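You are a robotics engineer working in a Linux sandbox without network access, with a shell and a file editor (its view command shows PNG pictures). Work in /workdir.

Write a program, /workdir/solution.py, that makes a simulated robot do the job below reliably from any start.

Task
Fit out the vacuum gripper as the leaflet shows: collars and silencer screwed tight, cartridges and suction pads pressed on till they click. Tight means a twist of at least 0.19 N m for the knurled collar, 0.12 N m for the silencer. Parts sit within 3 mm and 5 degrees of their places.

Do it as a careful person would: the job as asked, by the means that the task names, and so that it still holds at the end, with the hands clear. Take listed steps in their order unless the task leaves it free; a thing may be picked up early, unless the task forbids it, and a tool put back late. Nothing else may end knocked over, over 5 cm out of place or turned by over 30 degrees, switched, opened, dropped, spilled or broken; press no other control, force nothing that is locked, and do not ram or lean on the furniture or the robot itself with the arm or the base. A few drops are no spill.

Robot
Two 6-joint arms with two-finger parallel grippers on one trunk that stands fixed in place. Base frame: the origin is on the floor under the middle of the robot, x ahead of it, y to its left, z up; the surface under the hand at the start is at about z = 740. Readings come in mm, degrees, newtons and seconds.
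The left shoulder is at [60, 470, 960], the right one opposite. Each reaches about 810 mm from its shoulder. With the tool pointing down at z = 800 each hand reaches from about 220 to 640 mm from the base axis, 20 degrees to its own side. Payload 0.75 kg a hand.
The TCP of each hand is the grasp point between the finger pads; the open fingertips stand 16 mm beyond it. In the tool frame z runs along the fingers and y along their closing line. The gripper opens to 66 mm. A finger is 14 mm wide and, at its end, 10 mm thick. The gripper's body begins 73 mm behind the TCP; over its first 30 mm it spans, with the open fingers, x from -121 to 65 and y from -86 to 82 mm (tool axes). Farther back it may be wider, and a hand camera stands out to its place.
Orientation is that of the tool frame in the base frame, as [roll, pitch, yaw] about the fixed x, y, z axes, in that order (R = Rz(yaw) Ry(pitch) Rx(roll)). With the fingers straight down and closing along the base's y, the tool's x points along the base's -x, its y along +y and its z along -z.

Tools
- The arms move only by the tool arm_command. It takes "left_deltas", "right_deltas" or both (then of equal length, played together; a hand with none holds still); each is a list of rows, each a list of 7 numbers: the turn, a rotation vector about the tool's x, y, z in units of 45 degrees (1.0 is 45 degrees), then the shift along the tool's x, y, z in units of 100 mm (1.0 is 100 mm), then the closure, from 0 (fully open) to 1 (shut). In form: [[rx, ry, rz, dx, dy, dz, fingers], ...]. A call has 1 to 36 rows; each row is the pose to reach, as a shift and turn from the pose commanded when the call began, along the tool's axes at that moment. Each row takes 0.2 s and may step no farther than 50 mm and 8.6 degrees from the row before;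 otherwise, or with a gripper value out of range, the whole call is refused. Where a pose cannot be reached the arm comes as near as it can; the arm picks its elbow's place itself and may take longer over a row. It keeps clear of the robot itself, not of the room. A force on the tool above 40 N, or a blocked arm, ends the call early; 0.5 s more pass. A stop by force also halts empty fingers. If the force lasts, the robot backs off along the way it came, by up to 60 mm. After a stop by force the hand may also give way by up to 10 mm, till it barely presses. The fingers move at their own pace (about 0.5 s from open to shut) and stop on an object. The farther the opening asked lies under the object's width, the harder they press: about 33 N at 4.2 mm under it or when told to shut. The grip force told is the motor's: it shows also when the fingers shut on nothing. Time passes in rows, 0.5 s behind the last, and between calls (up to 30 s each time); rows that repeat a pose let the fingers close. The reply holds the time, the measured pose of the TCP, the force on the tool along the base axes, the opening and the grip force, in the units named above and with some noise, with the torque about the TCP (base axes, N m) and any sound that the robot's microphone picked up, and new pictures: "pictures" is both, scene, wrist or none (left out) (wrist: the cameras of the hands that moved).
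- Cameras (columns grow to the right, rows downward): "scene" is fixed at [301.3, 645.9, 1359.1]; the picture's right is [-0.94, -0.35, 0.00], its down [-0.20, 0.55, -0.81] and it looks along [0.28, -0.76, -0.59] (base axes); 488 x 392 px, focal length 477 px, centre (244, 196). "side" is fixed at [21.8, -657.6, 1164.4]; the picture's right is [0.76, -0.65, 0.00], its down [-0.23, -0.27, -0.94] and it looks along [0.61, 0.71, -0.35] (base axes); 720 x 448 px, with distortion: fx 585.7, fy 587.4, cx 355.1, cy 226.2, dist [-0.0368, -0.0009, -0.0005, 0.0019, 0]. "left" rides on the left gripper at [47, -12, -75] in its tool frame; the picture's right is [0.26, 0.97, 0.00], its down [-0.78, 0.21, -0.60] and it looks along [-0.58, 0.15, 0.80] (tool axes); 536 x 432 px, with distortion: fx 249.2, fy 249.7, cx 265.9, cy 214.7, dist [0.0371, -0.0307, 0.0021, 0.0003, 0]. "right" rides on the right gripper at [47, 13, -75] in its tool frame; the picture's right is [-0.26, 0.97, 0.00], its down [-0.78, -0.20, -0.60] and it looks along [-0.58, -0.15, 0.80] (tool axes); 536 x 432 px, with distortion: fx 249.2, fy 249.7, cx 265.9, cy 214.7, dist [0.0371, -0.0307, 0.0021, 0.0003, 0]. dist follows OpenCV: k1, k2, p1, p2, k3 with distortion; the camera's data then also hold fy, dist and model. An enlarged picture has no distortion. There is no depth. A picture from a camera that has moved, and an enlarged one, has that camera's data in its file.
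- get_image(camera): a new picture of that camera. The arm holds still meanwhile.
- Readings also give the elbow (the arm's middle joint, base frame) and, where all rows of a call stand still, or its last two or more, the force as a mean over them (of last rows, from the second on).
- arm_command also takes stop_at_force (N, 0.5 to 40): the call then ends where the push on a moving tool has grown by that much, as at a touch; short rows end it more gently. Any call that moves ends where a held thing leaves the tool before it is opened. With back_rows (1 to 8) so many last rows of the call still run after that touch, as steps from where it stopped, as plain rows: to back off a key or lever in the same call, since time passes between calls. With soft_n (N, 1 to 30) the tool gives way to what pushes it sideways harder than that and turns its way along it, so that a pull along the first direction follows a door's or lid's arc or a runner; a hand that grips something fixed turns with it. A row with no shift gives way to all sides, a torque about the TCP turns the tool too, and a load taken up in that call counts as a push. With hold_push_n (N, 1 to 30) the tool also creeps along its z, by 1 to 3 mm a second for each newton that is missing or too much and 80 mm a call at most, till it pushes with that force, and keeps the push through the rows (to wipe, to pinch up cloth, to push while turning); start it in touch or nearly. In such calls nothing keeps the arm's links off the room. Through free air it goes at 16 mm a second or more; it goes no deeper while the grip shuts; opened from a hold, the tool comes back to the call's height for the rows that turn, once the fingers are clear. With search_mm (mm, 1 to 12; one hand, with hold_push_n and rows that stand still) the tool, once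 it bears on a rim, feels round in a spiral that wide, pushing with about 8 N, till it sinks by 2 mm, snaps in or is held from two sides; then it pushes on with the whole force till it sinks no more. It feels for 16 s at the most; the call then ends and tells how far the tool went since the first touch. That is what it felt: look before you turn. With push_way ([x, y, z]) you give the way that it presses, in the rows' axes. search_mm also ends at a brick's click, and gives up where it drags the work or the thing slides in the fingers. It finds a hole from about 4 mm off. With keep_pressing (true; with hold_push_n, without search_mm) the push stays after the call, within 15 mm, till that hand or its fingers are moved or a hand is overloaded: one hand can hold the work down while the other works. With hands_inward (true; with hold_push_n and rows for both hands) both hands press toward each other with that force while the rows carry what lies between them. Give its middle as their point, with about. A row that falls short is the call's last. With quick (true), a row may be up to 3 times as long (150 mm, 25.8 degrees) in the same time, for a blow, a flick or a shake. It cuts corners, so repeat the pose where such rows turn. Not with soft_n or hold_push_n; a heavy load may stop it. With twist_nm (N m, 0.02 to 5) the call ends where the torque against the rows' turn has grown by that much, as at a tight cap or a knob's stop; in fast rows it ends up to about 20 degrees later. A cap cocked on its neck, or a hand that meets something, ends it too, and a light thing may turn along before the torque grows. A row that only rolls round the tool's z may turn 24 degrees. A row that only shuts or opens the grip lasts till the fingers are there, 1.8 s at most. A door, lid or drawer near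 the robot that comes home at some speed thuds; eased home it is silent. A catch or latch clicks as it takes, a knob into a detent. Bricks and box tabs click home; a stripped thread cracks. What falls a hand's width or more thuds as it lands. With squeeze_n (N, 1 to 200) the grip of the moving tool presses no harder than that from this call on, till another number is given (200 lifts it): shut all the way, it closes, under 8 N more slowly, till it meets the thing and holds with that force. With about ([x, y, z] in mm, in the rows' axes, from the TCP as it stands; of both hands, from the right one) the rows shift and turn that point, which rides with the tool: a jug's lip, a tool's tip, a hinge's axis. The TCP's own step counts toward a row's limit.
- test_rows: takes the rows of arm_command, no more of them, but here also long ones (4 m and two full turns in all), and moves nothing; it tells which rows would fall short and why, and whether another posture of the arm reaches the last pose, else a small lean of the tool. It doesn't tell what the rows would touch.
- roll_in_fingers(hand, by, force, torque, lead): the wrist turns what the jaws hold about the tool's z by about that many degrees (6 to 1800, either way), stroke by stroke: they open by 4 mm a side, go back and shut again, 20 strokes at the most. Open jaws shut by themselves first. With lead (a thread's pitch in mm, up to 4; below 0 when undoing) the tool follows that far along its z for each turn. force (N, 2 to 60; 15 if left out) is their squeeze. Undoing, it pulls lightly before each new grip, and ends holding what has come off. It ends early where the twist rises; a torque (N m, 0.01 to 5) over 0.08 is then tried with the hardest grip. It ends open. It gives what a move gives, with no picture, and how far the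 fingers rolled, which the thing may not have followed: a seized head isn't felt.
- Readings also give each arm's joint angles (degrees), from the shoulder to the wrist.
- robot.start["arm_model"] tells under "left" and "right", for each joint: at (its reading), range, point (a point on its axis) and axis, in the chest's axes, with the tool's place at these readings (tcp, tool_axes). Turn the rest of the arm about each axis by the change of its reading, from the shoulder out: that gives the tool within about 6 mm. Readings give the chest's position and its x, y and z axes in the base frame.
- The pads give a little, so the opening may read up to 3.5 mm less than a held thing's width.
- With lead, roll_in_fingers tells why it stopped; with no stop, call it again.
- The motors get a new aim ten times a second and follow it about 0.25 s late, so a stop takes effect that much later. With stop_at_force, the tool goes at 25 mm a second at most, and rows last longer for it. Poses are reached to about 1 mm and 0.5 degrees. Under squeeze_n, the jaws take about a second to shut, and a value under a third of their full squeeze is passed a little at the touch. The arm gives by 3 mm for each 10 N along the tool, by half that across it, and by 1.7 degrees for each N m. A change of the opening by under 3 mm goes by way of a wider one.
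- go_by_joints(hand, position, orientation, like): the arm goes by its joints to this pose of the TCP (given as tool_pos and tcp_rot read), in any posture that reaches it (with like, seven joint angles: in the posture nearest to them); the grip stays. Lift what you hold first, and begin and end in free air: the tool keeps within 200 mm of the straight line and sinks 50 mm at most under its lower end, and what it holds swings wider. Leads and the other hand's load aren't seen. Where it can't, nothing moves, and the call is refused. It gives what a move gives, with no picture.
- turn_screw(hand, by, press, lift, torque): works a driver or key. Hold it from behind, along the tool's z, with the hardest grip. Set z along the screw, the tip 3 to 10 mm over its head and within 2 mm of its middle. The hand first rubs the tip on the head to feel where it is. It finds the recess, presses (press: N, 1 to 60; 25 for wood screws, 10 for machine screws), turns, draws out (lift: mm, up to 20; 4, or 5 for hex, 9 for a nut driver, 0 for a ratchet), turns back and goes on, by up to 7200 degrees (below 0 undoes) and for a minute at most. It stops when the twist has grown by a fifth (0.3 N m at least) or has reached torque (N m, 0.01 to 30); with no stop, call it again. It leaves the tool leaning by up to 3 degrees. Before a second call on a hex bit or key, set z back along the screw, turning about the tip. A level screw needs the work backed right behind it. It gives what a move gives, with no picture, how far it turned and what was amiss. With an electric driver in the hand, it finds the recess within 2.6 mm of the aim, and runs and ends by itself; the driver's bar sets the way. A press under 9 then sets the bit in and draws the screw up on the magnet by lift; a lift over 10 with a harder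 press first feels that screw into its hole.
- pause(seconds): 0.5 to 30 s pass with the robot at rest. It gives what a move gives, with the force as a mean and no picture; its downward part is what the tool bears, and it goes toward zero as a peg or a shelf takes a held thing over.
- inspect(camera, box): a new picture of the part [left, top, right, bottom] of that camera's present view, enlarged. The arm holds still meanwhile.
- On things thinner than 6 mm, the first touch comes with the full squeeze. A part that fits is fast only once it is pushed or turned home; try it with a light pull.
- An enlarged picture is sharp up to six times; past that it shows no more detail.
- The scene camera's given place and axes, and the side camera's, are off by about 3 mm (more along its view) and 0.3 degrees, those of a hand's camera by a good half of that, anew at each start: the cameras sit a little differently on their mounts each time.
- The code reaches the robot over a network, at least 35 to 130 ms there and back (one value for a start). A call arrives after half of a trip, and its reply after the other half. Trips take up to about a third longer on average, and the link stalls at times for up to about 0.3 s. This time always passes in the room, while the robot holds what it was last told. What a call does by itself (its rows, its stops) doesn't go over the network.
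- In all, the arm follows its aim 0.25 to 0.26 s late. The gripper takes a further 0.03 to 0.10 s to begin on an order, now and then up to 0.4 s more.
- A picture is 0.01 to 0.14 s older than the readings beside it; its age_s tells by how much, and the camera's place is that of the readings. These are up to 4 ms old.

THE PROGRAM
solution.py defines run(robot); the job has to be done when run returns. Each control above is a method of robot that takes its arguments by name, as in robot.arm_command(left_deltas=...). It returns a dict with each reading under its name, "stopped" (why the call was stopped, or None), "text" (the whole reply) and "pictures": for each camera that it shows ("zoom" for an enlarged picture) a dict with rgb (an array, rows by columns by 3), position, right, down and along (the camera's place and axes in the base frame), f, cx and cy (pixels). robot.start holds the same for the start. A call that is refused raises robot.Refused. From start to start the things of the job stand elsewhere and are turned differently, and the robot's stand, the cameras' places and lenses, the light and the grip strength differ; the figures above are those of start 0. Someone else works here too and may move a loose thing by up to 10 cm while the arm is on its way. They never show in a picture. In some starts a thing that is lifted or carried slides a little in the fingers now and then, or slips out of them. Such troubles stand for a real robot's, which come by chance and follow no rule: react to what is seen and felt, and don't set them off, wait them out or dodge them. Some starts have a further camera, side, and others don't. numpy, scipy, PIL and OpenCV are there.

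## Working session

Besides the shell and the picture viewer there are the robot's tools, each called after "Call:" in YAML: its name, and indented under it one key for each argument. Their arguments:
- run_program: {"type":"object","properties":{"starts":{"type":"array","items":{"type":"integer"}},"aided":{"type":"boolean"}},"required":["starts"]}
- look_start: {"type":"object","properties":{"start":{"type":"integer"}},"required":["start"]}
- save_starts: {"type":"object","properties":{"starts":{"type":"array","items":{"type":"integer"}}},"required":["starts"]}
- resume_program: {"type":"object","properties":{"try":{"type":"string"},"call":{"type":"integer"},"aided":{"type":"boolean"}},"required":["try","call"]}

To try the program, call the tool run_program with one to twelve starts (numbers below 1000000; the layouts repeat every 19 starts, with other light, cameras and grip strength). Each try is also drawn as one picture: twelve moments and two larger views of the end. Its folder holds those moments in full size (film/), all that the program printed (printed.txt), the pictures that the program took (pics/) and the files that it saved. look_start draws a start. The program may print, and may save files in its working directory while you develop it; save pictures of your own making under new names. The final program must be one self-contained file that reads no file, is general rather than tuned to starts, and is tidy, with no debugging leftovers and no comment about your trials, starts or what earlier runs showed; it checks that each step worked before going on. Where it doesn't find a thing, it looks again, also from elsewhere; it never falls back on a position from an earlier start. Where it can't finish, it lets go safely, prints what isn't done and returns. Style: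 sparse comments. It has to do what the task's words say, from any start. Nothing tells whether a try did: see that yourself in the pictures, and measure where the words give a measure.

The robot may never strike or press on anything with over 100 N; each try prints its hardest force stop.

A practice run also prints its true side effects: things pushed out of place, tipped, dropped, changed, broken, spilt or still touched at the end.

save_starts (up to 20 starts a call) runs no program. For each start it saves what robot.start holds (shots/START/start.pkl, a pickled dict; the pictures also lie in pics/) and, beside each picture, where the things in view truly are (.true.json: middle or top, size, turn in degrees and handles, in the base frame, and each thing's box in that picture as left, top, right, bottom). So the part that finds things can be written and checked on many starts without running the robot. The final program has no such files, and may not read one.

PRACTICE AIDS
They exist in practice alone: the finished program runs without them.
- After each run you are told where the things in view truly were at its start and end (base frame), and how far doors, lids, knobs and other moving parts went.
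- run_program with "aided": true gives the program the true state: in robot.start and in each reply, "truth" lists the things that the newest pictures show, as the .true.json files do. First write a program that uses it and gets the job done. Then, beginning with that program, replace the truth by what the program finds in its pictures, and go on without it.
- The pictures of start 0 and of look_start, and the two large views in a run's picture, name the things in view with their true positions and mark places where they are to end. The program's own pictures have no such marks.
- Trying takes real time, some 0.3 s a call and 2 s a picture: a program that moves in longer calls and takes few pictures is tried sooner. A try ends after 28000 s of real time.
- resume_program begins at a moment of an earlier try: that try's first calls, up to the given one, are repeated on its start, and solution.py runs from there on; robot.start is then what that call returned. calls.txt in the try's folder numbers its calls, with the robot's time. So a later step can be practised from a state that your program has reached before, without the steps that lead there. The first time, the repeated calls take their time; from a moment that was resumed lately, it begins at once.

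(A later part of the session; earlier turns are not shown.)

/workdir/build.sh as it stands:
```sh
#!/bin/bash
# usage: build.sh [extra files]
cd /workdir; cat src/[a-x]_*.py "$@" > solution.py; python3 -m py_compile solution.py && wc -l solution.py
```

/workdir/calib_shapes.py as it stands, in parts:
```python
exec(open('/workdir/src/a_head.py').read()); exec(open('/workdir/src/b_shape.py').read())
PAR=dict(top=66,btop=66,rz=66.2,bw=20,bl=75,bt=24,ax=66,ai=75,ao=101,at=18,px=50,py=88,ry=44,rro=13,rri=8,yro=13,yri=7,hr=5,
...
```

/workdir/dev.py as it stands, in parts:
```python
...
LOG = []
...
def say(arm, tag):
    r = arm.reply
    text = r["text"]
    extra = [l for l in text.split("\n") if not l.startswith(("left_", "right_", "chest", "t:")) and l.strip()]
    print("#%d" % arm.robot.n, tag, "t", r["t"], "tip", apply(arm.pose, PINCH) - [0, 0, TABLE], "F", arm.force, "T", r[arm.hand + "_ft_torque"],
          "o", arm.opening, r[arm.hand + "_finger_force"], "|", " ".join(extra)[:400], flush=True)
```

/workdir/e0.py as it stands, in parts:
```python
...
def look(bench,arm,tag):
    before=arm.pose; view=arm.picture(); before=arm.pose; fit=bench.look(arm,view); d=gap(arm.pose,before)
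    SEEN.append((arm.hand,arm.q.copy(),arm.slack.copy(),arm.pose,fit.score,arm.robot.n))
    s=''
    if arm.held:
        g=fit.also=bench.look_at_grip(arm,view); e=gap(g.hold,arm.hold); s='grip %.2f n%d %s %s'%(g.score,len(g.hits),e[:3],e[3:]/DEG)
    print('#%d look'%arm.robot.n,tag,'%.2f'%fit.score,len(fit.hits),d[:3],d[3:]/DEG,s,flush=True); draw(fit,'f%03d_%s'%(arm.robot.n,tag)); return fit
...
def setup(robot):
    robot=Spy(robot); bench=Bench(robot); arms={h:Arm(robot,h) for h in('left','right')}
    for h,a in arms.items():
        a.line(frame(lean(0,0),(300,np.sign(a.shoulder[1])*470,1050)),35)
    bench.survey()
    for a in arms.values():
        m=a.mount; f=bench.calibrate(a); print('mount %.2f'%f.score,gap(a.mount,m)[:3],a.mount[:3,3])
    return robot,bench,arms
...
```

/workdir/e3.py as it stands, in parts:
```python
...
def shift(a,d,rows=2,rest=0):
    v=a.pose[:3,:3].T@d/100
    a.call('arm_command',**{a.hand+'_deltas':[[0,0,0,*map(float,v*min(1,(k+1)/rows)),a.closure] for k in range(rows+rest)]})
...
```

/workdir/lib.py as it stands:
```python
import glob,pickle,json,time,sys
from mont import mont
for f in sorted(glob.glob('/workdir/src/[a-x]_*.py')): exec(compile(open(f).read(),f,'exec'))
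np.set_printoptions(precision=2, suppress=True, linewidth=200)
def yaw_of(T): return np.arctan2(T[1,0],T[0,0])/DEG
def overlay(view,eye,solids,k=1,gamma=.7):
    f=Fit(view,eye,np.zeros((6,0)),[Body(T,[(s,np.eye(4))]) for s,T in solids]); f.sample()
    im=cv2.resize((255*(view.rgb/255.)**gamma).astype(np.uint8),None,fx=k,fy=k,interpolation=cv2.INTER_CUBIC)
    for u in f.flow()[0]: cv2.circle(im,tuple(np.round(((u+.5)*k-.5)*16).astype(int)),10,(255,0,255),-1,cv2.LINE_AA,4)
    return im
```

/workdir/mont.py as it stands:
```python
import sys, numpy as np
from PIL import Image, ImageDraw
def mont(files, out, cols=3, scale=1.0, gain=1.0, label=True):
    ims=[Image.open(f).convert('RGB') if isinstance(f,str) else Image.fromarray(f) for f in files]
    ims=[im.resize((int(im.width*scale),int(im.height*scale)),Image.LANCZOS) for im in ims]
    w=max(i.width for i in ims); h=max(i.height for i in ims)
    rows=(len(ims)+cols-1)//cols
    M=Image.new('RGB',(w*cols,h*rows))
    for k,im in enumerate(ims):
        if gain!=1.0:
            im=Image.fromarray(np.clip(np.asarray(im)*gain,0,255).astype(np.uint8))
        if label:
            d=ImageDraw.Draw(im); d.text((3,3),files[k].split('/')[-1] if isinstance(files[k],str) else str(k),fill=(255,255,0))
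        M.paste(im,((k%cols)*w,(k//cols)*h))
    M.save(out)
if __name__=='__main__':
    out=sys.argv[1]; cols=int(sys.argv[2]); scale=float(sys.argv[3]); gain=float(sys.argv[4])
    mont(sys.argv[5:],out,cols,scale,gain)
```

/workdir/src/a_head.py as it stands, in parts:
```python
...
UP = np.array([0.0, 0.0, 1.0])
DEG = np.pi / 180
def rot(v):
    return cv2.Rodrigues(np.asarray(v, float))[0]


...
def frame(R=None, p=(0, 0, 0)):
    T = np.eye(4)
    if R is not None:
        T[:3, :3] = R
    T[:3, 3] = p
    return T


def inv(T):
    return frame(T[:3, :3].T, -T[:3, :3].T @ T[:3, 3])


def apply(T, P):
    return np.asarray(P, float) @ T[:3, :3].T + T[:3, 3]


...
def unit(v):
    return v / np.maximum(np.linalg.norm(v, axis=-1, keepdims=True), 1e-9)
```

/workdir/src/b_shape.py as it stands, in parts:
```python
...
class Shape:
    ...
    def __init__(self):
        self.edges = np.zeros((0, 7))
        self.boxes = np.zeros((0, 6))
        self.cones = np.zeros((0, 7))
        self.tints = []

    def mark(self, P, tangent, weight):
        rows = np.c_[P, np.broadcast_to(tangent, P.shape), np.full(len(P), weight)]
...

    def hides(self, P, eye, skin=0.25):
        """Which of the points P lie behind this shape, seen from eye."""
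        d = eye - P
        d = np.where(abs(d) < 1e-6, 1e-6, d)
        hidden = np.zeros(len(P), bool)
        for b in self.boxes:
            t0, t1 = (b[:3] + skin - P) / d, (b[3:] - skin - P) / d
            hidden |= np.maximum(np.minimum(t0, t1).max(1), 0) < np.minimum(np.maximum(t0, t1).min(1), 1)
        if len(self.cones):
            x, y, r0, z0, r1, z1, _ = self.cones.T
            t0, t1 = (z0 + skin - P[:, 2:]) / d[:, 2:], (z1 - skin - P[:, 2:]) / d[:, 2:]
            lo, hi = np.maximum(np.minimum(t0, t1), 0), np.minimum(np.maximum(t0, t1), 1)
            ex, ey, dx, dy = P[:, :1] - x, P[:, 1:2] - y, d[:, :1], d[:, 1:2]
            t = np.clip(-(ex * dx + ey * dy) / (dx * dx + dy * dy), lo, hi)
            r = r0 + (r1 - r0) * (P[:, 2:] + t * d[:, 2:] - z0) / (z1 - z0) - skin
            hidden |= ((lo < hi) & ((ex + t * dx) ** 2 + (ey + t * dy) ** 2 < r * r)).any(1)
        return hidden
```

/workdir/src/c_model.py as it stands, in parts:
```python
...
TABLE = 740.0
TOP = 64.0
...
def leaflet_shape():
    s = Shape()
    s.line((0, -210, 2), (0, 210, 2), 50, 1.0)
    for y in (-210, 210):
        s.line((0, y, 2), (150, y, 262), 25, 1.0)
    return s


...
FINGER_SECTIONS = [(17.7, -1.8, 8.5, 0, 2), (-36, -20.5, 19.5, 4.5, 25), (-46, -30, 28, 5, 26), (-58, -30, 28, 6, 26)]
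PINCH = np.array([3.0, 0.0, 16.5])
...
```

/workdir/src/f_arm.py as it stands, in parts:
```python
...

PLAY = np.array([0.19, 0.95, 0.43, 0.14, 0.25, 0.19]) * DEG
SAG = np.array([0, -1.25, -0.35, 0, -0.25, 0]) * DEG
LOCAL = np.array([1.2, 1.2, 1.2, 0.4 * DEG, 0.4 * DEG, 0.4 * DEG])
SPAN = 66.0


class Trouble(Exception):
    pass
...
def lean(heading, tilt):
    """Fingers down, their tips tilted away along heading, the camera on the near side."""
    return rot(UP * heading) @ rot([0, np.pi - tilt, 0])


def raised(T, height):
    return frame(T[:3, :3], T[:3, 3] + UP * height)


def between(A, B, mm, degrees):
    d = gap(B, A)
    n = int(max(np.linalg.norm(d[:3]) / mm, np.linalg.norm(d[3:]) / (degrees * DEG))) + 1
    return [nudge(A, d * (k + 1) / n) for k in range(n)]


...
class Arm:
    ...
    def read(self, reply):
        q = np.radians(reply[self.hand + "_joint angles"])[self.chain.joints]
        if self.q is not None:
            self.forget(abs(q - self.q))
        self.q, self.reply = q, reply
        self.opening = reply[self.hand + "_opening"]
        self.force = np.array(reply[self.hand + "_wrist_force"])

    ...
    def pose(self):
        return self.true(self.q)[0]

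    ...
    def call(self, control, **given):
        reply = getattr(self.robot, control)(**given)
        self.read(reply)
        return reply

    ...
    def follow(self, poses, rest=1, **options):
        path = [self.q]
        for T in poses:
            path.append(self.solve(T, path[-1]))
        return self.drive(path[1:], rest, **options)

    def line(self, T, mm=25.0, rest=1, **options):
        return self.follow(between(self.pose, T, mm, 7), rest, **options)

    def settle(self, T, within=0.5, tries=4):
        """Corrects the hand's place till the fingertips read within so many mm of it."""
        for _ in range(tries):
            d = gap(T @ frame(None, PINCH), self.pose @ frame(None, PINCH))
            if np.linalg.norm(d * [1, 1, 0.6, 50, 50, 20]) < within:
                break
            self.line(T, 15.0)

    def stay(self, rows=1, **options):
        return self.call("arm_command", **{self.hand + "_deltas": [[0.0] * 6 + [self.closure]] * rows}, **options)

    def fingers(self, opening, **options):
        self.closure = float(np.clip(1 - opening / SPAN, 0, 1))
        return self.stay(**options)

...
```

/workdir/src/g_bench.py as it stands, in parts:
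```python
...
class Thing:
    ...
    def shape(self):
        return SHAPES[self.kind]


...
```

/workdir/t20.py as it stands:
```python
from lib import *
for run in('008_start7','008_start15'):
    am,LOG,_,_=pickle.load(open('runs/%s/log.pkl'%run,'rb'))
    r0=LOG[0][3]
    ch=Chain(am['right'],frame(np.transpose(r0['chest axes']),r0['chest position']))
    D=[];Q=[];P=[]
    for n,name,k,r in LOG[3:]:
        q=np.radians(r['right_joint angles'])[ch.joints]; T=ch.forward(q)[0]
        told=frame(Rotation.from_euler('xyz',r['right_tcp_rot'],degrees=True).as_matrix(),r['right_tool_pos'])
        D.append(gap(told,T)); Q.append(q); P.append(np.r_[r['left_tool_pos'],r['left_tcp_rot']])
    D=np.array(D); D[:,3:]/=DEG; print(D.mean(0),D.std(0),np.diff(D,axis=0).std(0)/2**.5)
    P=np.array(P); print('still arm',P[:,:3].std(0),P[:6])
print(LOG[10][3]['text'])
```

```bash
cd /workdir && cat >> t20.py <<'E'
for i in range(8,34):
    r=LOG[i+3][3]; print(r['left_tool_pos'],r['left_joint angles'],'|',r['right_tool_pos'],r['right_joint angles'],D[i,:3],r['chest position'])
E
python3 t20.py | tail -26
```

```text
[294.6, 469.1, 1055.4] [0.6, -23.8, 0.0, 114.7, -0.5, 88.4, 0.5] | [446.5, -138.8, 893.9] [40.7, 35.1, 0.0, 70.1, 0.0, 75.3, 0.0] [ 1.02 -1.2   0.23] [-0.5, 0.3, 960.9]
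[294.6, 469.1, 1055.3] [0.6, -23.9, 0.0, 114.7, -0.5, 88.4, 0.5] | [446.3, -137.4, 889.2] [40.7, 35.3, 0.0, 70.4, 0.0, 74.6, 0.0] [ 0.26 -0.28 -1.17] [-0.5, 0.3, 960.9]
[294.5, 469.2, 1055.3] [0.6, -23.9, 0.0, 114.7, -0.5, 88.4, 0.5] | [446.9, -137.8, 884.4] [40.7, 35.7, 0.0, 70.7, 0.0, 73.9, 0.0] [ 0.52 -0.97 -0.9 ] [-0.5, 0.3, 960.9]
[294.5, 469.2, 1055.3] [0.5, -23.9, 0.0, 114.7, -0.5, 88.3, 0.5] | [440.2, -173.6, 924.4] [38.0, 27.3, 0.0, 77.4, 0.0, 74.8, -2.6] [ 0.43 -1.11  0.13] [-0.5, 0.3, 960.9]
[294.5, 469.2, 1055.3] [0.5, -23.9, 0.0, 114.7, -0.5, 88.3, 0.5] | [442.5, -138.1, 917.9] [40.9, 33.0, 0.0, 68.7, 0.0, 78.5, -0.3] [ 0.13 -0.16 -1.56] [-0.5, 0.3, 960.9]
[294.5, 469.2, 1055.3] [0.5, -23.9, 0.0, 114.7, -0.5, 88.3, 0.5] | [446.7, -141.0, 900.0] [40.5, 34.2, 0.0, 70.2, 0.1, 75.8, 0.0] [ 1.22 -1.51 -1.17] [-0.5, 0.3, 960.9]
[296.2, 468.8, 1054.1] [0.5, -23.9, 0.0, 114.8, -0.5, 88.3, 0.5] | [444.6, -138.2, 893.6] [40.7, 34.4, 0.0, 70.9, -0.1, 75.0, 0.4] [ 0.44  0.98 -2.25] [-0.5, 0.3, 960.9]
[296.2, 468.8, 1054.1] [0.5, -23.9, 0.0, 114.8, -0.5, 88.3, 0.5] | [443.8, -139.6, 892.9] [40.9, 34.7, 0.0, 70.8, -0.1, 75.2, 0.5] [ 1.22 -1.39 -0.81] [-0.5, 0.3, 960.9]
[296.2, 468.8, 1054.1] [0.5, -23.9, 0.0, 114.8, -0.5, 88.3, 0.5] | [444.3, -140.2, 894.5] [40.7, 34.9, 0.0, 70.0, -0.1, 75.8, 0.4] [-0.62 -1.67 -1.47] [-0.5, 0.3, 960.9]
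[296.2, 468.8, 1054.1] [0.5, -23.9, 0.0, 114.8, -0.5, 88.3, 0.5] | [445.5, -138.1, 896.0] [40.7, 34.9, 0.0, 69.8, -0.1, 75.9, 0.4] [ 0.11  0.03 -0.98] [-0.5, 0.3, 960.9]
[296.2, 468.8, 1054.1] [0.5, -24.0, 0.0, 114.8, -0.5, 88.3, 0.5] | [443.5, -137.8, 897.0] [40.7, 34.4, 0.0, 70.4, 0.1, 75.5, 0.4] [-0.73  0.43 -1.38] [-0.5, 0.3, 960.9]
[296.1, 468.9, 1054.1] [0.5, -24.0, 0.0, 114.8, -0.5, 88.3, 0.5] | [443.6, -139.7, 895.0] [40.7, 34.3, 0.0, 71.0, 0.1, 75.0, 0.4] [ 0.17 -0.78 -1.23] [-0.5, 0.3, 960.9]
[296.1, 468.9, 1054.1] [0.5, -24.0, 0.0, 114.8, -0.5, 88.3, 0.5] | [444.3, -139.5, 894.3] [40.7, 34.5, 0.0, 70.8, 0.0, 75.1, 0.4] [ 0.34 -0.59 -1.17] [-0.5, 0.3, 960.9]
[296.1, 468.9, 1054.1] [0.5, -24.0, 0.0, 114.8, -0.5, 88.3, 0.5] | [444.3, -137.9, 891.5] [40.8, 34.8, 0.0, 70.8, 0.0, 74.7, 0.5] [ 0.13 -0.34 -1.31] [-0.5, 0.3, 960.9]
[296.1, 468.9, 1054.2] [0.5, -24.0, 0.0, 114.8, -0.5, 88.3, 0.5] | [445.1, -137.6, 887.4] [40.8, 35.1, 0.0, 71.0, 0.0, 73.9, 0.5] [-0.16 -0.98 -1.73] [-0.5, 0.3, 960.9]
[296.1, 468.9, 1054.2] [0.5, -24.0, 0.0, 114.8, -0.5, 88.3, 0.5] | [446.0, -136.7, 884.1] [40.8, 35.4, 0.0, 71.3, 0.0, 73.3, 0.5] [ 0.58 -0.22 -0.85] [-0.5, 0.3, 960.9]
[296.1, 468.9, 1054.2] [0.5, -24.0, 0.0, 114.8, -0.5, 88.3, 0.5] | [421.0, -153.5, 921.4] [41.4, 27.5, 0.0, 77.7, 0.0, 75.0, 0.5] [ 1.23 -1.52  0.33] [-0.5, 0.3, 960.9]
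[296.1, 469.0, 1054.2] [0.5, -24.0, 0.0, 114.8, -0.5, 88.3, 0.5] | [440.7, -134.8, 931.2] [41.4, 32.7, 0.0, 66.7, 0.1, 80.9, 0.5] [ 0.94 -0.91 -1.21] [-0.5, 0.3, 960.9]
[296.1, 469.0, 1054.2] [0.5, -24.0, 0.0, 114.8, -0.5, 88.3, 0.5] | [444.7, -138.1, 915.3] [40.9, 33.3, 0.0, 68.8, -0.1, 78.0, 0.1] [ 1.3  -0.59 -0.99] [-0.5, 0.3, 960.9]
[296.1, 469.0, 1054.2] [0.5, -24.0, 0.0, 114.8, -0.5, 88.3, 0.5] | [444.4, -138.8, 907.9] [40.8, 33.6, 0.0, 69.7, -0.1, 76.8, 0.1] [ 0.61 -0.46 -1.13] [-0.5, 0.3, 960.9]
[296.0, 469.0, 1054.3] [0.5, -24.0, 0.0, 114.8, -0.5, 88.3, 0.5] | [444.1, -137.6, 901.2] [40.8, 33.9, 0.0, 70.3, -0.1, 75.8, 0.1] [ 0.04  0.5  -2.12] [-0.5, 0.3, 960.9]
[296.0, 469.0, 1054.3] [0.5, -24.0, 0.0, 114.8, -0.5, 88.3, 0.5] | [443.8, -138.4, 898.6] [40.8, 33.9, 0.0, 70.9, -0.1, 75.3, 0.1] [ 0.6   0.44 -1.68] [-0.5, 0.3, 960.9]
[296.0, 469.0, 1054.3] [0.5, -24.0, 0.0, 114.8, -0.5, 88.3, 0.5] | [444.4, -138.4, 895.0] [40.8, 34.4, 0.0, 70.9, -0.1, 74.9, 0.1] [ 0.56 -0.11 -0.85] [-0.5, 0.3, 960.9]
[296.0, 469.0, 1054.3] [0.4, -24.0, 0.0, 114.8, -0.5, 88.3, 0.5] | [444.3, -139.3, 894.4] [40.8, 34.5, 0.0, 70.9, -0.1, 74.9, 0.1] [ 0.54 -0.94 -0.56] [-0.5, 0.3, 960.9]
[296.0, 469.0, 1054.3] [0.4, -24.0, 0.0, 114.8, -0.5, 88.2, 0.5] | [444.4, -139.3, 894.3] [40.9, 34.5, 0.0, 70.9, -0.2, 74.9, 0.1] [ 1.   -1.36 -0.67] [-0.5, 0.3, 960.9]
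[296.0, 469.0, 1054.3] [0.4, -24.1, 0.0, 114.8, -0.5, 88.2, 0.5] | [444.0, -139.7, 894.4] [40.8, 34.5, 0.0, 70.9, -0.2, 75.1, 0.1] [ 0.55 -0.63 -0.57] [-0.5, 0.3, 960.9]
```

```bash
cd /workdir && python3 - <<'E'
import re
p='src/b_shape.py'; s=open(p).read()
s=s.replace("""        self.tints = []

""","""        self.blocks = np.zeros((0, 6))
        self.tints = []

""",1)
s=s.replace('''    def hides(self''','''    def distance(self, P):
        """How far each point lies outside the shape."""
        x, y, r0, z0, r1, z1, _ = self.cones.T
        side = np.hypot(P[:, :1] - x, P[:, 1:2] - y) - np.maximum(r0, r1)
        round_ones = np.stack([side, np.maximum(z0 - P[:, 2:], P[:, 2:] - z1), 0 * side - 99], 2)
        b = np.vstack([self.boxes, self.blocks])
        d = np.concatenate([np.maximum(b[:, :3] - P[:, None], P[:, None] - b[:, 3:]), round_ones], 1)
        return (np.linalg.norm(np.maximum(d, 0), axis=2) + np.minimum(d.max(2), 0)).min(1)

    def hides(self''',1)
open(p,'w').write(s)
p='src/c_model.py'; s=open(p).read()
s=s.replace("""        s.line((0, y, 2), (150, y, 262), 25, 1.0)
""","""        s.line((0, y, 2), (150, y, 262), 25, 1.0)
    s.blocks = np.array([(0.577 * z - 5, -215, z, 260, 215, z + 22) for z in range(0, 264, 22)], float)
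""",1)
s+='''def hand_points(hand, opening):
    """Points all over the gripper, each with the room that it is to keep."""
    side = 1 if hand == "right" else -1
    boxes = [(-25, -86, -103, 25, 86, -72), (-38, -50, -103, 38, 50, -96), (42, 0, -95, 66, 28 * side, -70),
             (-125, -23, -145, -65, 23, -95), (-65, -23, -145, 35, 23, -110)]
    slices = []
    for x0, y0, z0, x1, y1, z1 in boxes:
        slices += [(z, x0, x1, y0, y1, 9) for z in np.linspace(z0, z1, 4)]
    sections = np.array(FINGER_SECTIONS[::-1])
    for z in np.r_[17.7:-73:-6]:
        x0, x1, y0, y1 = (np.interp(z, sections[:, 0], sections[:, k]) for k in range(1, 5))
        slices += [(z, x0, x1, way * (opening / 2 + y0), way * (opening / 2 + y1), 8) for way in (-1, 1)]
    P = np.array([(x, y, z) for z, x0, x1, y0, y1, step in slices
                  for x in np.linspace(x0, x1, int(abs(x1 - x0) / step) + 2)
                  for y in np.linspace(y0, y1, int(abs(y1 - y0) / step) + 2)])
    return P, np.interp(P[:, 2], (-70, 0, 12), (10, 3, 0))


'''
open(p,'w').write(s)

p='src/f_arm.py'; s=open(p).read()
s=s.replace("PLAY = np.array([0.19, 0.95, 0.43, 0.14, 0.25, 0.19]) * DEG","PLAY = np.array([0.17, 0.9, 0.35, 0.1, 0.18, 0.15]) * DEG")
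s=s.replace("SPAN = 66.0\n","SPAN = 66.0\nREACH = 596.0\nWRIST = np.array([0.0, 0.0, -200.0])\n")
a=s.index("    def settle("); b=s.index("    def stay(")
s=s[:a]+'''    def shift(self, step, rows=2, **options):
        v = self.pose[:3, :3].T @ step / 100 / rows
        return self.call("arm_command", **options, **{
            self.hand + "_deltas": [[0.0, 0.0, 0.0, *map(float, v * (k + 1)), self.closure] for k in range(rows)]})

    def lower(self, point, goal, within=0.8, tries=12):
        """Comes down till the point (tool axes) is at goal, steering it in on the way."""
        for _ in range(tries):
            miss = goal - apply(self.pose, point)
            if miss[2] > -1.2 and np.linalg.norm(miss[:2]) < within:
                break
            down = np.clip(0.7 * miss[2], -12, 0) if miss[2] < 2 else 0.5 * miss[2]
            self.shift(np.r_[0.9 * miss[:2], down])
        return goal - apply(self.pose, point)

    def stretch(self, T):
        return np.linalg.norm(apply(T, WRIST) - self.shoulder)

    def drawn_in(self, T):
        """T, moved level towards the shoulder as far as the reach asks for."""
        d = apply(T, WRIST) - self.shoulder
        over = max(np.hypot(*d[:2]) - np.sqrt(REACH ** 2 - d[2] ** 2), 0)
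        return frame(T[:3, :3], T[:3, 3] - over * unit(d * [1, 1, 0]))

'''+s[b:]
open(p,'w').write(s)
E
cat > src/h_plan.py <<'E'
# ---------------------------------------------------------------- planning

# For each part: its width, how high above its foot it is pinched, and its height.
GRIPS = {"sleeve": (19, 8, 22), "collar": (25, 5, 12), "large pad": (42, 15, 36), "small pad": (30, 15, 36),
         "ejector": (20.6, 24, 42), "filter": (20.6, 22, 36), "silencer": (20, 24, 52)}
TRAVEL = TABLE + 215
GAPE = 14.0


def pinch_pose(point, R):
    return frame(R, point) @ frame(None, -PINCH)


def bearing(arm, point):
    return np.arctan2(*(point - arm.shoulder)[1::-1])


def shaft(arm, T):
    """The way from T up to the height of travel."""
    rise = max(TRAVEL - apply(T, PINCH)[2], 1.0)
    return [arm.drawn_in(raised(T, h)) for h in np.linspace(0, rise, int(rise / 24) + 2)]


def room(bench, arm, poses, opening, without=()):
    """The least room that the hand has to spare in these poses."""
    P, keep = hand_points(arm.hand, opening)
    least = 30.0
    for T in poses:
        W = apply(T, P)
        least = min(least, (W[:, 2] - TABLE - keep).min())
        for thing in bench.things:
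            near = np.linalg.norm(W - thing.pose[:3, 3], axis=1) < (100 if thing.kind in GRIPS else 400)
            if thing not in without and near.any():
                least = min(least, (thing.shape.distance(apply(inv(thing.pose), W[near])) - keep[near]).min())
        if least < 0:
            break
    return least


def stance(bench, arm, part, foot, tilt, rise):
    """The best pose, and its cost, in which the hand can pinch the part at foot and lift it straight by rise."""
    width, height, _ = GRIPS[part.kind]
    point, best = foot + UP * height, (np.inf, None)
    for turn in (0, 12, -12, 25, -25, 40, -40, 60, -60, 85, -85):
        T = pinch_pose(point, lean(bearing(arm, point) + turn * DEG, tilt * DEG))
        stretch = max(arm.stretch(T), arm.stretch(raised(T, rise)))
        cost = 0.05 * abs(turn) + 0.3 * max(stretch - 580, 0)
        if stretch < REACH and cost < best[0]:
            spare = room(bench, arm, shaft(arm, T)[:4], width + GAPE, [part])
            if spare > 0:
                best = min(best, (cost + 2 * max(4 - spare, 0), T), key=lambda pair: pair[0])
    return best


def carry_plan(bench, arm, part, start, end, rise):
    """The cheapest way for one hand to take the part from start to end: cost, and the two poses."""
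    best = (np.inf, None, None)
    for tilt in range(0, 41, 3):
        if tilt < best[0]:
            cost, B = stance(bench, arm, part, end, tilt, rise)
            if tilt + cost < best[0]:
                more, A = stance(bench, arm, part, start, tilt, 25)
                best = min(best, (tilt + cost + more, A, B), key=lambda plan: plan[0])
    return best


E
cat > e4.py <<'E'
def truth(robot,arm,tag=''):
    if not robot.truth: return
    tip=apply(arm.pose,PINCH); th=robot.truth['things'] if isinstance(robot.truth,dict) else robot.truth
    th=[t for t in th if 'centre' in t and 'board' not in t['name']]
    if th:
        t=min(th,key=lambda t:np.linalg.norm(t['centre']-tip)); print('     truth',tag,t['name'],t['centre'],'yaw',t['yaw'],'tilt',t['tilt'],t['foot_top_z'])
def travel(arm,T,stop):
    way=[P for P in shaft(arm,T) if P[2,3]-T[2,3]>stop+8][::-1]+[arm.drawn_in(raised(T,stop))]
    up=shaft(arm,arm.pose)[1:]
    arm.follow(up+between(up[-1],way[0],35,7)+way[1:])
def pick(bench,arm,part,A):
    w,h,top=GRIPS[part.kind]; arm.closure=1-(w+GAPE)/SPAN
    travel(arm,A,top-h+45); look(bench,arm,'hover')
    goal=lambda:apply(part.pose,UP*h)
    arm.line(pinch_pose(goal()+UP*(top-h+12),A[:3,:3]),10); look(bench,arm,'near')
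    print('miss',arm.lower(PINCH,goal()+UP*(top-h+3),1.5)); print('miss',arm.lower(PINCH,goal())); look(bench,arm,'at'); print('miss',goal()-apply(arm.pose,PINCH)); truth(arm.robot,arm,part.pose[:3,3])
    arm.fingers(0,rows=3); say(arm,'shut')
    arm.hold=inv(arm.pose)@part.pose; print('hold',apply(arm.hold,UP*h)-PINCH); arm.hold[1,3]=0; arm.held=part; bench.things.remove(part)
    arm.line(raised(arm.pose,25),6); say(arm,'lifted'); regard(bench,arm,'lifted')
def regard(bench,arm,tag):
    f=look(bench,arm,tag); g=f.also
    if g.score>.4: arm.hold=g.hold
    truth(arm.robot,arm,apply(arm.pose@arm.hold,UP*GRIPS[arm.held.kind][2]/2))
def bring(bench,arm,B,seat,entry):
    travel(arm,B,entry+35); regard(bench,arm,'over')
    def aim(h):
        P=arm.pose@arm.hold; R=rot(np.cross(P[:3,2],UP))@arm.pose[:3,:3]; return frame(R,seat+UP*h-R@arm.hold[:3,3])
    arm.line(aim(entry+14),8); regard(bench,arm,'near')
    print('miss',arm.lower(arm.hold[:3,3],seat+UP*(entry+2))); regard(bench,arm,'entry'); print('miss',arm.lower(arm.hold[:3,3],seat+UP*(entry+2)),'tilt',(arm.pose@arm.hold)[:2,2]/DEG)
def sink(bench,arm,seat,n,step=3,limit=22):
    f0=arm.force[2]
    for k in range(n):
        m=seat-apply(arm.pose,arm.hold[:3,3]); arm.shift(np.r_[0.5*m[:2],-step]); say(arm,'sink %d foot %s'%((k+1)*step,apply(arm.pose,arm.hold[:3,3])-seat))
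        if arm.force[2]-f0>limit or arm.reply['stopped']: break
def let_go(bench,arm,seat):
    part=arm.held; arm.fingers(GRIPS[part.kind][0]+GAPE,rows=3); arm.held=None
    part.base=bench.frame; part.place=frame(None,apply(inv(bench.frame.pose),seat)); bench.things.append(part); say(arm,'open'); look(bench,arm,'open'); truth(arm.robot,arm,seat)
def park(arm): travel(arm,frame(lean(0,0),(300,np.sign(arm.shoulder[1])*470,1050)),0)
def plan(bench,arm,kind,seat,rise):
    ps=[(carry_plan(bench,arm,t,t.pose[:3,3],seat,rise),t) for t in bench.things if t.kind==kind and t.base is not bench.frame]
    (c,A,B),t=min(ps,key=lambda p:p[0][0]); print('==== plan',kind,c,np.arccos(-A[2,2])/DEG); return t,A,B
def main(robot):
    robot,bench,arms=setup(robot); F=bench.frame.pose; L,R=arms['left'],arms['right']
    at=lambda x,y,z:apply(F,[x,y,TOP+z])
    seat=at(-50,88,0); t,A,B=plan(bench,L,'sleeve',seat,60); pick(bench,L,t,A); bring(bench,L,B,seat,48); sink(bench,L,seat,24,3,12); let_go(bench,L,seat)
    seat=at(-50,88,35); t,A,B=plan(bench,L,'collar',seat,30); pick(bench,L,t,A); bring(bench,L,B,seat,13); sink(bench,L,seat,12,3,8); regard(bench,L,'on')
    for k in range(4):
        L.call('roll_in_fingers',hand='left',by=720,lead=1.5,torque=0.25); say(L,'roll'); print(L.reply['text'].split('\n')[-3:]); L.held=None; look(bench,L,'rolled'); truth(robot,L)
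    park(L)
    seat=at(0,-44,-16); t,A,B=plan(bench,R,'filter',seat,30); pick(bench,R,t,A); bring(bench,R,B,seat,16); sink(bench,R,seat,18,3,30); regard(bench,R,'in'); let_go(bench,R,seat)
    seat=at(-50,-88,36); t,A,B=plan(bench,R,'small pad',seat,30); pick(bench,R,t,A); bring(bench,R,B,seat,12); sink(bench,R,seat,18,3,30); regard(bench,R,'in'); let_go(bench,R,seat)
    seat=at(0,0,-8); t,A,B=plan(bench,R,'silencer',seat,30); pick(bench,R,t,A); bring(bench,R,B,seat,8); sink(bench,R,seat,12,3,8); regard(bench,R,'in')
    for k in range(3):
        R.call('roll_in_fingers',hand='right',by=720,lead=1.0,torque=0.16); say(R,'roll'); R.held=None; look(bench,R,'rolled'); truth(robot,R)
    park(R)
E
./build.sh dev.py e0.py e4.py
```

```text
985 solution.py
```

Call:
run_program:
  starts: [1]
  aided: true

```text
start 1: the program ran to its end; ended at 280 s after 114 calls; force stops 0; side effects: none; picture: runs/009_start1/film.png
truly, at the start (base frame, mm): spacer sleeve middle [592.0, 151.0, 765.0], turned 58.0 degrees; spacer sleeve middle [560.0, 100.0, 765.0], turned 58.0 degrees; spacer sleeve middle [544.0, 180.0, 765.0], turned 58.0 degrees; spacer sleeve middle [512.0, 129.0, 765.0], turned 58.0 degrees; knurled collar middle [497.0, 210.0, 760.0], turned 58.0 degrees; large suction pad middle [494.0, -101.0, 772.0], turned 100.0 degrees; knurled collar middle [465.0, 159.0, 760.0], turned 58.0 degrees; large suction pad middle [434.0, -185.0, 772.0], turned 100.0 degrees; knurled collar middle [449.0, 240.0, 760.0], turned 58.0 degrees; small suction pad middle [507.0, -172.0, 772.0], turned 100.0 degrees; knurled collar middle [417.0, 189.0, 760.0], turned 58.0 degrees; small suction pad middle [421.0, -114.0, 772.0], turned 100.0 degrees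; silencer middle [583.0, -122.0, 784.0], turned 100.0 degrees; ejector cartridge middle [575.0, -75.0, 771.0], turned 100.0 degrees; filter cartridge middle [591.0, -169.0, 768.0], turned 100.0 degrees; pad board middle [504.0, -136.0, 753.0], turned -80.0 degrees
truly, at the end (base frame, mm): spacer sleeve middle [592.0, 151.0, 765.0], turned 58.0 degrees; spacer sleeve middle [560.0, 100.0, 765.0], turned 58.0 degrees; spacer sleeve middle [360.0, 109.0, 815.0], turned 39.0 degrees; spacer sleeve middle [512.0, 129.0, 765.0], turned 58.0 degrees; knurled collar middle [497.0, 210.0, 760.0], turned 58.0 degrees; large suction pad middle [494.0, -101.0, 772.0], turned 100.0 degrees; knurled collar middle [465.0, 159.0, 760.0], turned 58.0 degrees; large suction pad middle [434.0, -185.0, 772.0], turned 100.0 degrees; knurled collar middle [360.0, 108.0, 837.0], turned -77.0 degrees; small suction pad middle [507.0, -172.0, 772.0], turned 100.0 degrees; knurled collar middle [417.0, 189.0, 760.0], turned 58.0 degrees; small suction pad middle [421.0, -114.0, 772.0], turned 100.0 degrees; silencer middle [583.0, -122.0, 784.0], turned 100.0 degrees; ejector cartridge middle [575.0, -75.0, 771.0], turned 100.0 degrees; filter cartridge middle [591.0, -169.0, 768.0], turned 100.0 degrees; sleeve board middle [504.0, 170.0, 750.0], turned -122.0 degrees
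truly, parts that move: brown mailer left inner wall turns from 90 (shut) to 0 (open) degrees: -0 at the start, -0 to -0 on the way, -0 at the end
^^^^^^^^^^^^^^^^^^
  File "solution.py", line 682, in follow
    path.append(self.solve(T, path[-1]))
                ~~~~~~~~~~^^^^^^^^^^^^^
  File "solution.py", line 648, in solve
    raise Trouble("the %s hand cannot reach there" % self.hand)
<run_path>.Trouble: the left hand cannot reach there
```

```bash
cd /workdir && cut -c1-420 runs/009_start1/out.txt | sed 's/left joints allow[^]]*]//' | head -120
```

```text
mount 0.77 [-3.25 -1.32  2.96] [ 43.78 -13.18 -73.56]
mount 0.78 [-2.65  0.86  1.12] [ 45.33  11.95 -73.07]
==== plan sleeve 0.0 0.0
#7 look hover 0.66 249 [ 3.24 -2.67  1.34] [-3.58  1.69 -0.66] 
#9 look near 0.65 230 [0.54 0.42 0.36] [-0.14  0.21  0.07] 
miss [0.35 0.03 1.39]
miss [-0.46  0.14  2.2 ]
#19 look at 0.67 190 [-0.58 -0.08 -0.59] [-0.07  0.26 -0.04] 
miss [-0.2   0.65  2.29]
     truth [548.23 176.71 754.  ] spacer sleeve [544.0, 180.0, 765.0] yaw 58.0 tilt 0 [754.0, 776.0]
#20 shut t 34.1 tip [548.43 176.06  19.71] F [-4.6  3.   0.7] T [-0.01, -0.06, 0.0] o 17.8 33.2 | 
hold [ 0.46  0.45 -2.3 ]
#21 lifted t 35.9 tip [545.36 177.94  29.18] F [ 4.5 -1.3 -4.2] T [-0.09, -0.08, 0.0] o 17.8 32.8 | 
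#22 look lifted 0.69 140 [ 0.29 -0.27  0.14] [ 0.13 -0.06  0.07] grip 0.74 n35 [-0.02 -0.03 -1.02] [-0.53 -2.49  0.  ]
     truth [545.16 177.8  776.63] spacer sleeve [542.0, 181.0, 776.0] yaw 58.0 tilt 1 [764.0, 787.0]
#24 look over 0.64 802 [ 0.95 -3.64 -1.9 ] [0.28 0.03 0.02] grip 0.80 n34 [-0.08  0.01  0.34] [ 0.4   0.29 -0.  ]
     truth [364.1  100.14 900.76] spacer sleeve [360.0, 107.0, 902.0] yaw 38.0 tilt 1 [890.0, 913.0]
#26 look near 0.66 781 [ 0.09  0.11 -0.13] [ 0.01  0.13 -0.05] grip 0.80 n36 [-0.08 -0.01  0.2 ] [0.09 0.11 0.  ]
     truth [365.28 103.53 875.49] spacer sleeve [361.0, 110.0, 876.0] yaw 39.0 tilt 2 [865.0, 887.0]
miss [-0.18  0.23  1.02]
#37 look entry 0.66 777 [-0.   -0.33  0.02] [ 0.05 -0.08  0.05] grip 0.79 n34 [-0.04  0.01  0.13] [0.2  0.04 0.  ]
     truth [364.33 101.87 863.87] spacer sleeve [360.0, 109.0, 865.0] yaw 39.0 tilt 3 [853.0, 877.0]
miss [-0.23  0.56  1.13] tilt [ 0.84 -0.46]
#38 sink 3 foot [ 0.11 -0.41 48.04] t 56.2 tip [364.46 101.7  117.38] F [-2.   2.3  2. ] T [0.17, 0.05, 0.03] o 17.8 32.5 | 
#39 sink 6 foot [ 1.62 -0.9  45.47] t 57.1 tip [365.96 101.22 114.8 ] F [-1.7  0.9  0.9] T [0.16, 0.05, 0.04] o 17.8 33.1 | 
#40 sink 9 foot [ 1.85 -1.16 43.14] t 58.1 tip [366.18 100.98 112.48] F [-0.2 -0.8  2.6] T [0.15, 0.1, 0.03] o 17.8 32.8 | 
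#41 sink 12 foot [ 1.7  -0.96 40.35] t 59.1 tip [366.01 101.19 109.69] F [ 0.4 -0.5  2.6] T [0.14, 0.07, 0.0] o 17.8 32.9 | 
#42 sink 15 foot [ 1.41 -0.6  38.42] t 60.1 tip [365.72 101.56 107.76] F [ 1.3 -1.1  2.4] T [0.16, 0.11, -0.01] o 17.8 33.0 | 
#43 sink 18 foot [ 0.3   0.21 34.59] t 61.1 tip [364.61 102.37 103.93] F [ 1.8 -2.6  4. ] T [0.12, 0.06, -0.04] o 17.8 33.4 | 
#44 sink 21 foot [ 0.65 -0.21 34.09] t 62.1 tip [364.96 101.97 103.43] F [ 1.8 -2.   4.3] T [0.13, 0.09, -0.04] o 17.8 32.9 | 
#45 sink 24 foot [ 0.56 -1.37 30.59] t 63.1 tip [364.85 100.83  99.94] F [ 2.2 -2.7  2.8] T [0.04, 0.08, 0.01] o 17.8 32.4 | 
#46 sink 27 foot [ 0.34 -1.09 27.85] t 64.1 tip [364.62 101.11  97.2 ] F [ 3.6 -3.7  3.4] T [0.04, 0.07, 0.04] o 17.8 33.0 | 
#47 sink 30 foot [ 0.26 -0.97 25.23] t 65.0 tip [364.54 101.23  94.58] F [ 2.5 -3.7  3.6] T [0.08, 0.05, 0.0] o 17.8 33.3 | 
#48 sink 33 foot [ 0.01 -0.66 21.78] t 66.0 tip [364.3  101.53  91.13] F [ 1.8 -4.1  4. ] T [0.04, 0.08, 0.03] o 17.8 32.6 | 
#49 sink 36 foot [ 0.16 -0.82 19.88] t 67.0 tip [364.43 101.4   89.23] F [ 3.  -5.6  3.5] T [0.07, 0.09, 0.01] o 17.8 33.1 | 
#50 sink 39 foot [ 0.14 -0.77 16.8 ] t 68.0 tip [364.41 101.45  86.15] F [ 3.9 -6.4  4. ] T [0.03, 0.07, 0.0] o 17.8 33.0 | 
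#51 sink 42 foot [ 0.42 -1.09 14.65] t 69.0 tip [364.67 101.14  84.  ] F [ 2.2 -5.1  3.2] T [0.04, 0.08, 0.02] o 17.8 33.3 | 
#52 sink 45 foot [ 0.37 -1.01 11.22] t 70.0 tip [364.63 101.22  80.57] F [ 1.4 -5.3  4.4] T [0.06, 0.12, 0.01] o 17.8 32.9 | 
#53 sink 48 foot [ 0.23 -0.82  8.99] t 71.2 tip [364.48 101.42  78.34] F [ 3.3 -7.   4.3] T [0.03, 0.07, -0.02] o 17.8 33.1 | 
#54 sink 51 foot [ 0.41 -1.02  6.3 ] t 72.1 tip [364.65 101.24  75.66] F [ 2.9 -6.1  4.3] T [0.03, 0.06, -0.02] o 17.8 33.1 | 
#55 sink 54 foot [ 0.26 -0.81  4.1 ] t 73.1 tip [364.48 101.46  73.45] F [ 3.3 -6.9  4.8] T [0.03, 0.06, 0.02] o 17.8 32.7 | 
#56 sink 57 foot [ 0.39 -0.96  0.3 ] t 74.1 tip [364.62 101.31  69.66] F [ 3.6 -7.1  4.3] T [0.05, 0.03, 0.02] o 17.8 33.1 | 
#57 sink 60 foot [ 0.21 -0.72 -1.89] t 75.1 tip [364.43 101.55  67.46] F [ 4.8 -7.3  6.5] T [0.03, 0.02, 0.03] o 17.8 33.0 | 
#58 sink 63 foot [ 0.46 -1.02 -1.89] t 76.1 tip [364.68 101.26  67.46] F [ 2.3 -6.6 12.7] T [0.14, 0.09, 0.06] o 17.8 32.6 | 
#59 open t 77.5 tip [363.37 105.43  62.75] F [-0.1 -4.2  9.3] T [0.18, -0.05, 0.04] o 32.7 0.1 | 
#60 look open 0.62 759 [-0.25  1.    1.32] [-0.21 -0.07  0.05] 
     truth [363.93 102.52 804.  ] spacer sleeve [360.0, 109.0, 815.0] yaw 39.0 tilt 0 [804.0, 826.0]
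==== plan collar 0.8000000000000895 0.0
#62 look hover 0.68 329 [-0.84 -0.44  1.02] [-0.28 -0.16  0.01] 
#64 look near 0.68 312 [-0.33  0.16 -0.  ] [-0.07  0.11  0.01] 
miss [ 0.45  0.35 -0.42]
miss [ 0.28 -0.47 -0.77]
#69 look at 0.68 296 [-0.07  0.34 -0.27] [-0.15  0.05  0.05] 
miss [ 0.4 -0.9 -0.5]
     truth [452.78 233.75 754.  ] knurled collar [449.0, 240.0, 760.0] yaw 58.0 tilt 0 [754.0, 766.0]
#70 shut t 93.5 tip [452.55 234.9   18.7 ] F [0.6 0.  1.8] T [0.05, 0.16, 0.05] o 23.7 33.3 | 
hold [-0.79 -0.86 -0.3 ]
#71 lifted t 95.3 tip [452.73 234.47  43.6 ] F [ 0.1 -0.1 -4.4] T [-0.08, -0.13, 0.01] o 23.7 32.8 | 
#72 look lifted 0.66 264 [ 0.2  -0.26  0.08] [ 0.11 -0.12 -0.03] grip 0.65 n37 [-0.29 -0.07  0.82] [-0.07  0.05  0.  ]
     truth [454.11 233.44 784.95] knurled collar [450.0, 240.0, 785.0] yaw 58.0 tilt 0 [779.0, 791.0]
#74 look over 0.66 819 [ 0.37 -0.28 -1.22] [ 0.19 -0.   -0.14] grip 0.62 n38 [-0.22  0.07  0.48] [ 0.27  0.2  -0.  ]
     truth [366.01  99.46 888.38] knurled collar [361.0, 107.0, 890.0] yaw 39.0 tilt 0 [884.0, 896.0]
#76 look near 0.65 800 [ 0.11 -0.17  0.3 ] [-0.02 -0.08  0.02] grip 0.68 n37 [-0.33  0.09  0.54] [ 0.52 -0.29 -0.  ]
     truth [365.25 103.34 874.4 ] knurled collar [360.0, 111.0, 877.0] yaw 39.0 tilt 1 [870.0, 883.0]
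miss [-0.26 -0.46 -0.85]
#82 look entry 0.66 772 [ 0.18  0.7  -0.11] [0.05 0.11 0.07] grip 0.70 n38 [-0.27  0.04  0.32] [ 0.18 -0.75  0.  ]
     truth [364.   104.2  859.94] knurled collar [359.0, 111.0, 862.0] yaw 39.0 tilt 2 [855.0, 869.0]
miss [ 0.33  0.55 -0.26] tilt [-1.12  1.77]
#95 sink 3 foot [ 0.3  -1.32 15.75] t 122.3 tip [362.75 102.66 121.56] F [-1.2  1.5  0.3] T [0.13, 0.13, -0.01] o 23.7 32.9 | 
#96 sink 6 foot [ 1.28 -2.53 15.79] t 123.3 tip [363.7  101.49 121.59] F [0.  0.5 1.2] T [0.13, 0.13, -0.01] o 23.7 32.9 | 
#97 sink 9 foot [-0.07 -0.92 11.96] t 124.3 tip [362.35 103.09 117.75] F [ 1.6 -2.1  1.8] T [0.09, 0.18, 0.02] o 23.7 33.1 | 
#98 sink 12 foot [ 0.66 -1.83 11.99] t 125.3 tip [363.06 102.21 117.78] F [ 0.1 -1.1  2.5] T [0.1, 0.14, 0.03] o 23.7 32.9 | 
#99 sink 15 foot [-0.07 -0.98  8.32] t 126.3 tip [362.33 103.06 114.11] F [-0.7 -1.9  2. ] T [0.11, 0.16, 0.01] o 23.7 33.3 | 
#100 sink 18 foot [ 0.65 -0.57  6.22] t 127.3 tip [363.05 103.47 112.01] F [ 0.6 -0.9  1.3] T [0.08, 0.14, 0.05] o 23.7 32.9 | 
#101 sink 21 foot [ 0.43 -0.33  3.18] t 128.2 tip [362.84 103.7  108.96] F [-0.2 -1.3  2.6] T [0.09, 0.13, 0.05] o 23.7 33.1 | 
#102 sink 24 foot [ 0.68 -0.67  0.52] t 129.2 tip [363.06 103.39 106.3 ] F [ 2.  -1.8  2.9] T [0.09, 0.08, 0.01] o 23.7 32.5 | 
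#103 sink 27 foot [ 0.44 -0.4  -2.51] t 130.2 tip [362.82 103.66 103.27] F [ 1.1 -1.7  3.7] T [0.04, 0.12, 0.0] o 23.7 33.0 | 
#104 sink 30 foot [ 1.08 -1.21 -5.38] t 131.2 tip [363.45 102.87 100.39] F [ 1.6 -4.   1.5] T [0.08, 0.12, 0.02] o 23.7 32.7 | 
#105 sink 33 foot [ 1.68 -1.42 -5.81] t 132.2 tip [364.02 102.68  99.95] F [ 1.4 -4.  13. ] T [0.1, 0.23, 0.04] o 23.7 32.5 | 
#106 look on 0.64 756 [-0.9   0.6  -0.08] [ 0.09  0.02 -0.08] grip 0.58 n38 [-0.34 -0.07 -0.02] [-0.02 -0.35  0.  ]
     truth [364.87 101.45 839.15] knurled collar [360.0, 108.0, 841.0] yaw 37.0 tilt 0 [835.0, 847.0]
#107 roll t 196.8 tip [367.1  100.25  99.46] F [ 0.1 -0.2  1.2] T [-0.01, 0.04, 0.03] o 57.7 0.0 | fingers rolled: 455.0 strokes: 7
['chest axes: [[1.0, 0.0, 0.0], [0.0, 1.0, 0.0], [0.0, 0.0, 1.0]]', 'fingers rolled: 455.0', 'strokes: 7']
#108 look rolled 0.61 256 [-0.51  0.34 -0.52] [-0.13 -0.2   0.13] 
     truth  knurled collar [360.0, 108.0, 839.0] yaw -4.0 tilt 0 [833.0, 845.0]
#109 roll t 257.2 tip [365.92 101.02 103.66] F [ 1.3 -1.2  0.5] T [0.04, 0.12, 0.02] o 7.2 16.3 | fingers rolled: 360.0 strokes: 3 stopped: the grip shut on nothing
['fingers rolled: 360.0', 'strokes: 3', 'stopped: the grip shut on nothing']
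#110 look rolled 0.50 358 [ 0.98 -0.18 -0.04] [ 0.02  0.09 -0.35] 
     truth  knurled collar [360.0, 108.0, 838.0] yaw -4.0 tilt 0 [832.0, 844.0]
#111 roll t 275.4 tip [355.69 102.85 103.23] F [-0.3  0.1  2.2] T [0.11, 0.17, 0.01] o 0.0 25.3 | fingers rolled: 130.0 strokes: 2 stopped: the grip shut on nothing
['fingers rolled: 130.0', 'strokes: 2', 'stopped: the grip shut on nothing']
#112 look rolled 0.52 213 [-0.02  0.62 -0.94] [-0.09 -0.02  0.01] 
     truth  knurled collar [360.0, 108.0, 837.0] yaw -77.0 tilt 0 [831.0, 843.0]
#113 roll t 279.4 tip [356.04 103.03 105.51] F [-5.2  5.8 -0.8] T [-0.1, -0.06, 0.0] o 0.0 25.7 | fingers rolled: 0.0 strokes: 0 stopped: the jaws are shut, and hold nothing
['fingers rolled: 0.0', 'strokes: 0', 'stopped: the jaws are shut, and hold nothing']
#114 look rolled 0.52 213 [ 0.04 -0.06 -0.06] [-0.12 -0.06 -0.05] 
     truth  knurled collar [360.0, 108.0, 837.0] yaw -77.0 tilt 0 [831.0, 843.0]
Traceback (most recent call last):
  File "solution.py", line 926, in run
    try: main(robot)
         ~~~~^^^^^^^
  File "solution.py", line 979, in main
    park(L)
    ~~~~^^^
  File "solution.py", line 968, in park
    def park(arm): travel(arm,frame(lean(0,0),(300,np.sign(arm.shoulder[1])*470,1050)),0)
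                   ~~~~~~^^^^^^^^^^^^^^^^^^^^^^^^^^^^^^^^^^^^^^^^^^^^^^^^^^^^^^^^^^^^^^^^
  File "solution.py", line 940, in travel
    arm.follow(up+between(up[-1],way[0],35,7)+way[1:])
    ~~~~~~~~~~^^^^^^^^^^^^^^^^^^^^^^^^^^^^^^^^^^^^^^^^
  File "solution.py", line 682, in follow
    path.append(self.solve(T, path[-1]))
                ~~~~~~~~~~^^^^^^^^^^^^^
  File "solution.py", line 648, in solve
    raise Trouble("the %s hand cannot reach there" % self.hand)
<run_path>.Trouble: the left hand cannot reach there
```

```bash
cd /workdir && cd runs/009_start1 && python3 ../../mont.py ../../v/a.png 2 0.9 1.0 f019_at.jpg f037_entry.jpg f106_on.jpg f108_rolled.jpg
```

```text
(no output)
```

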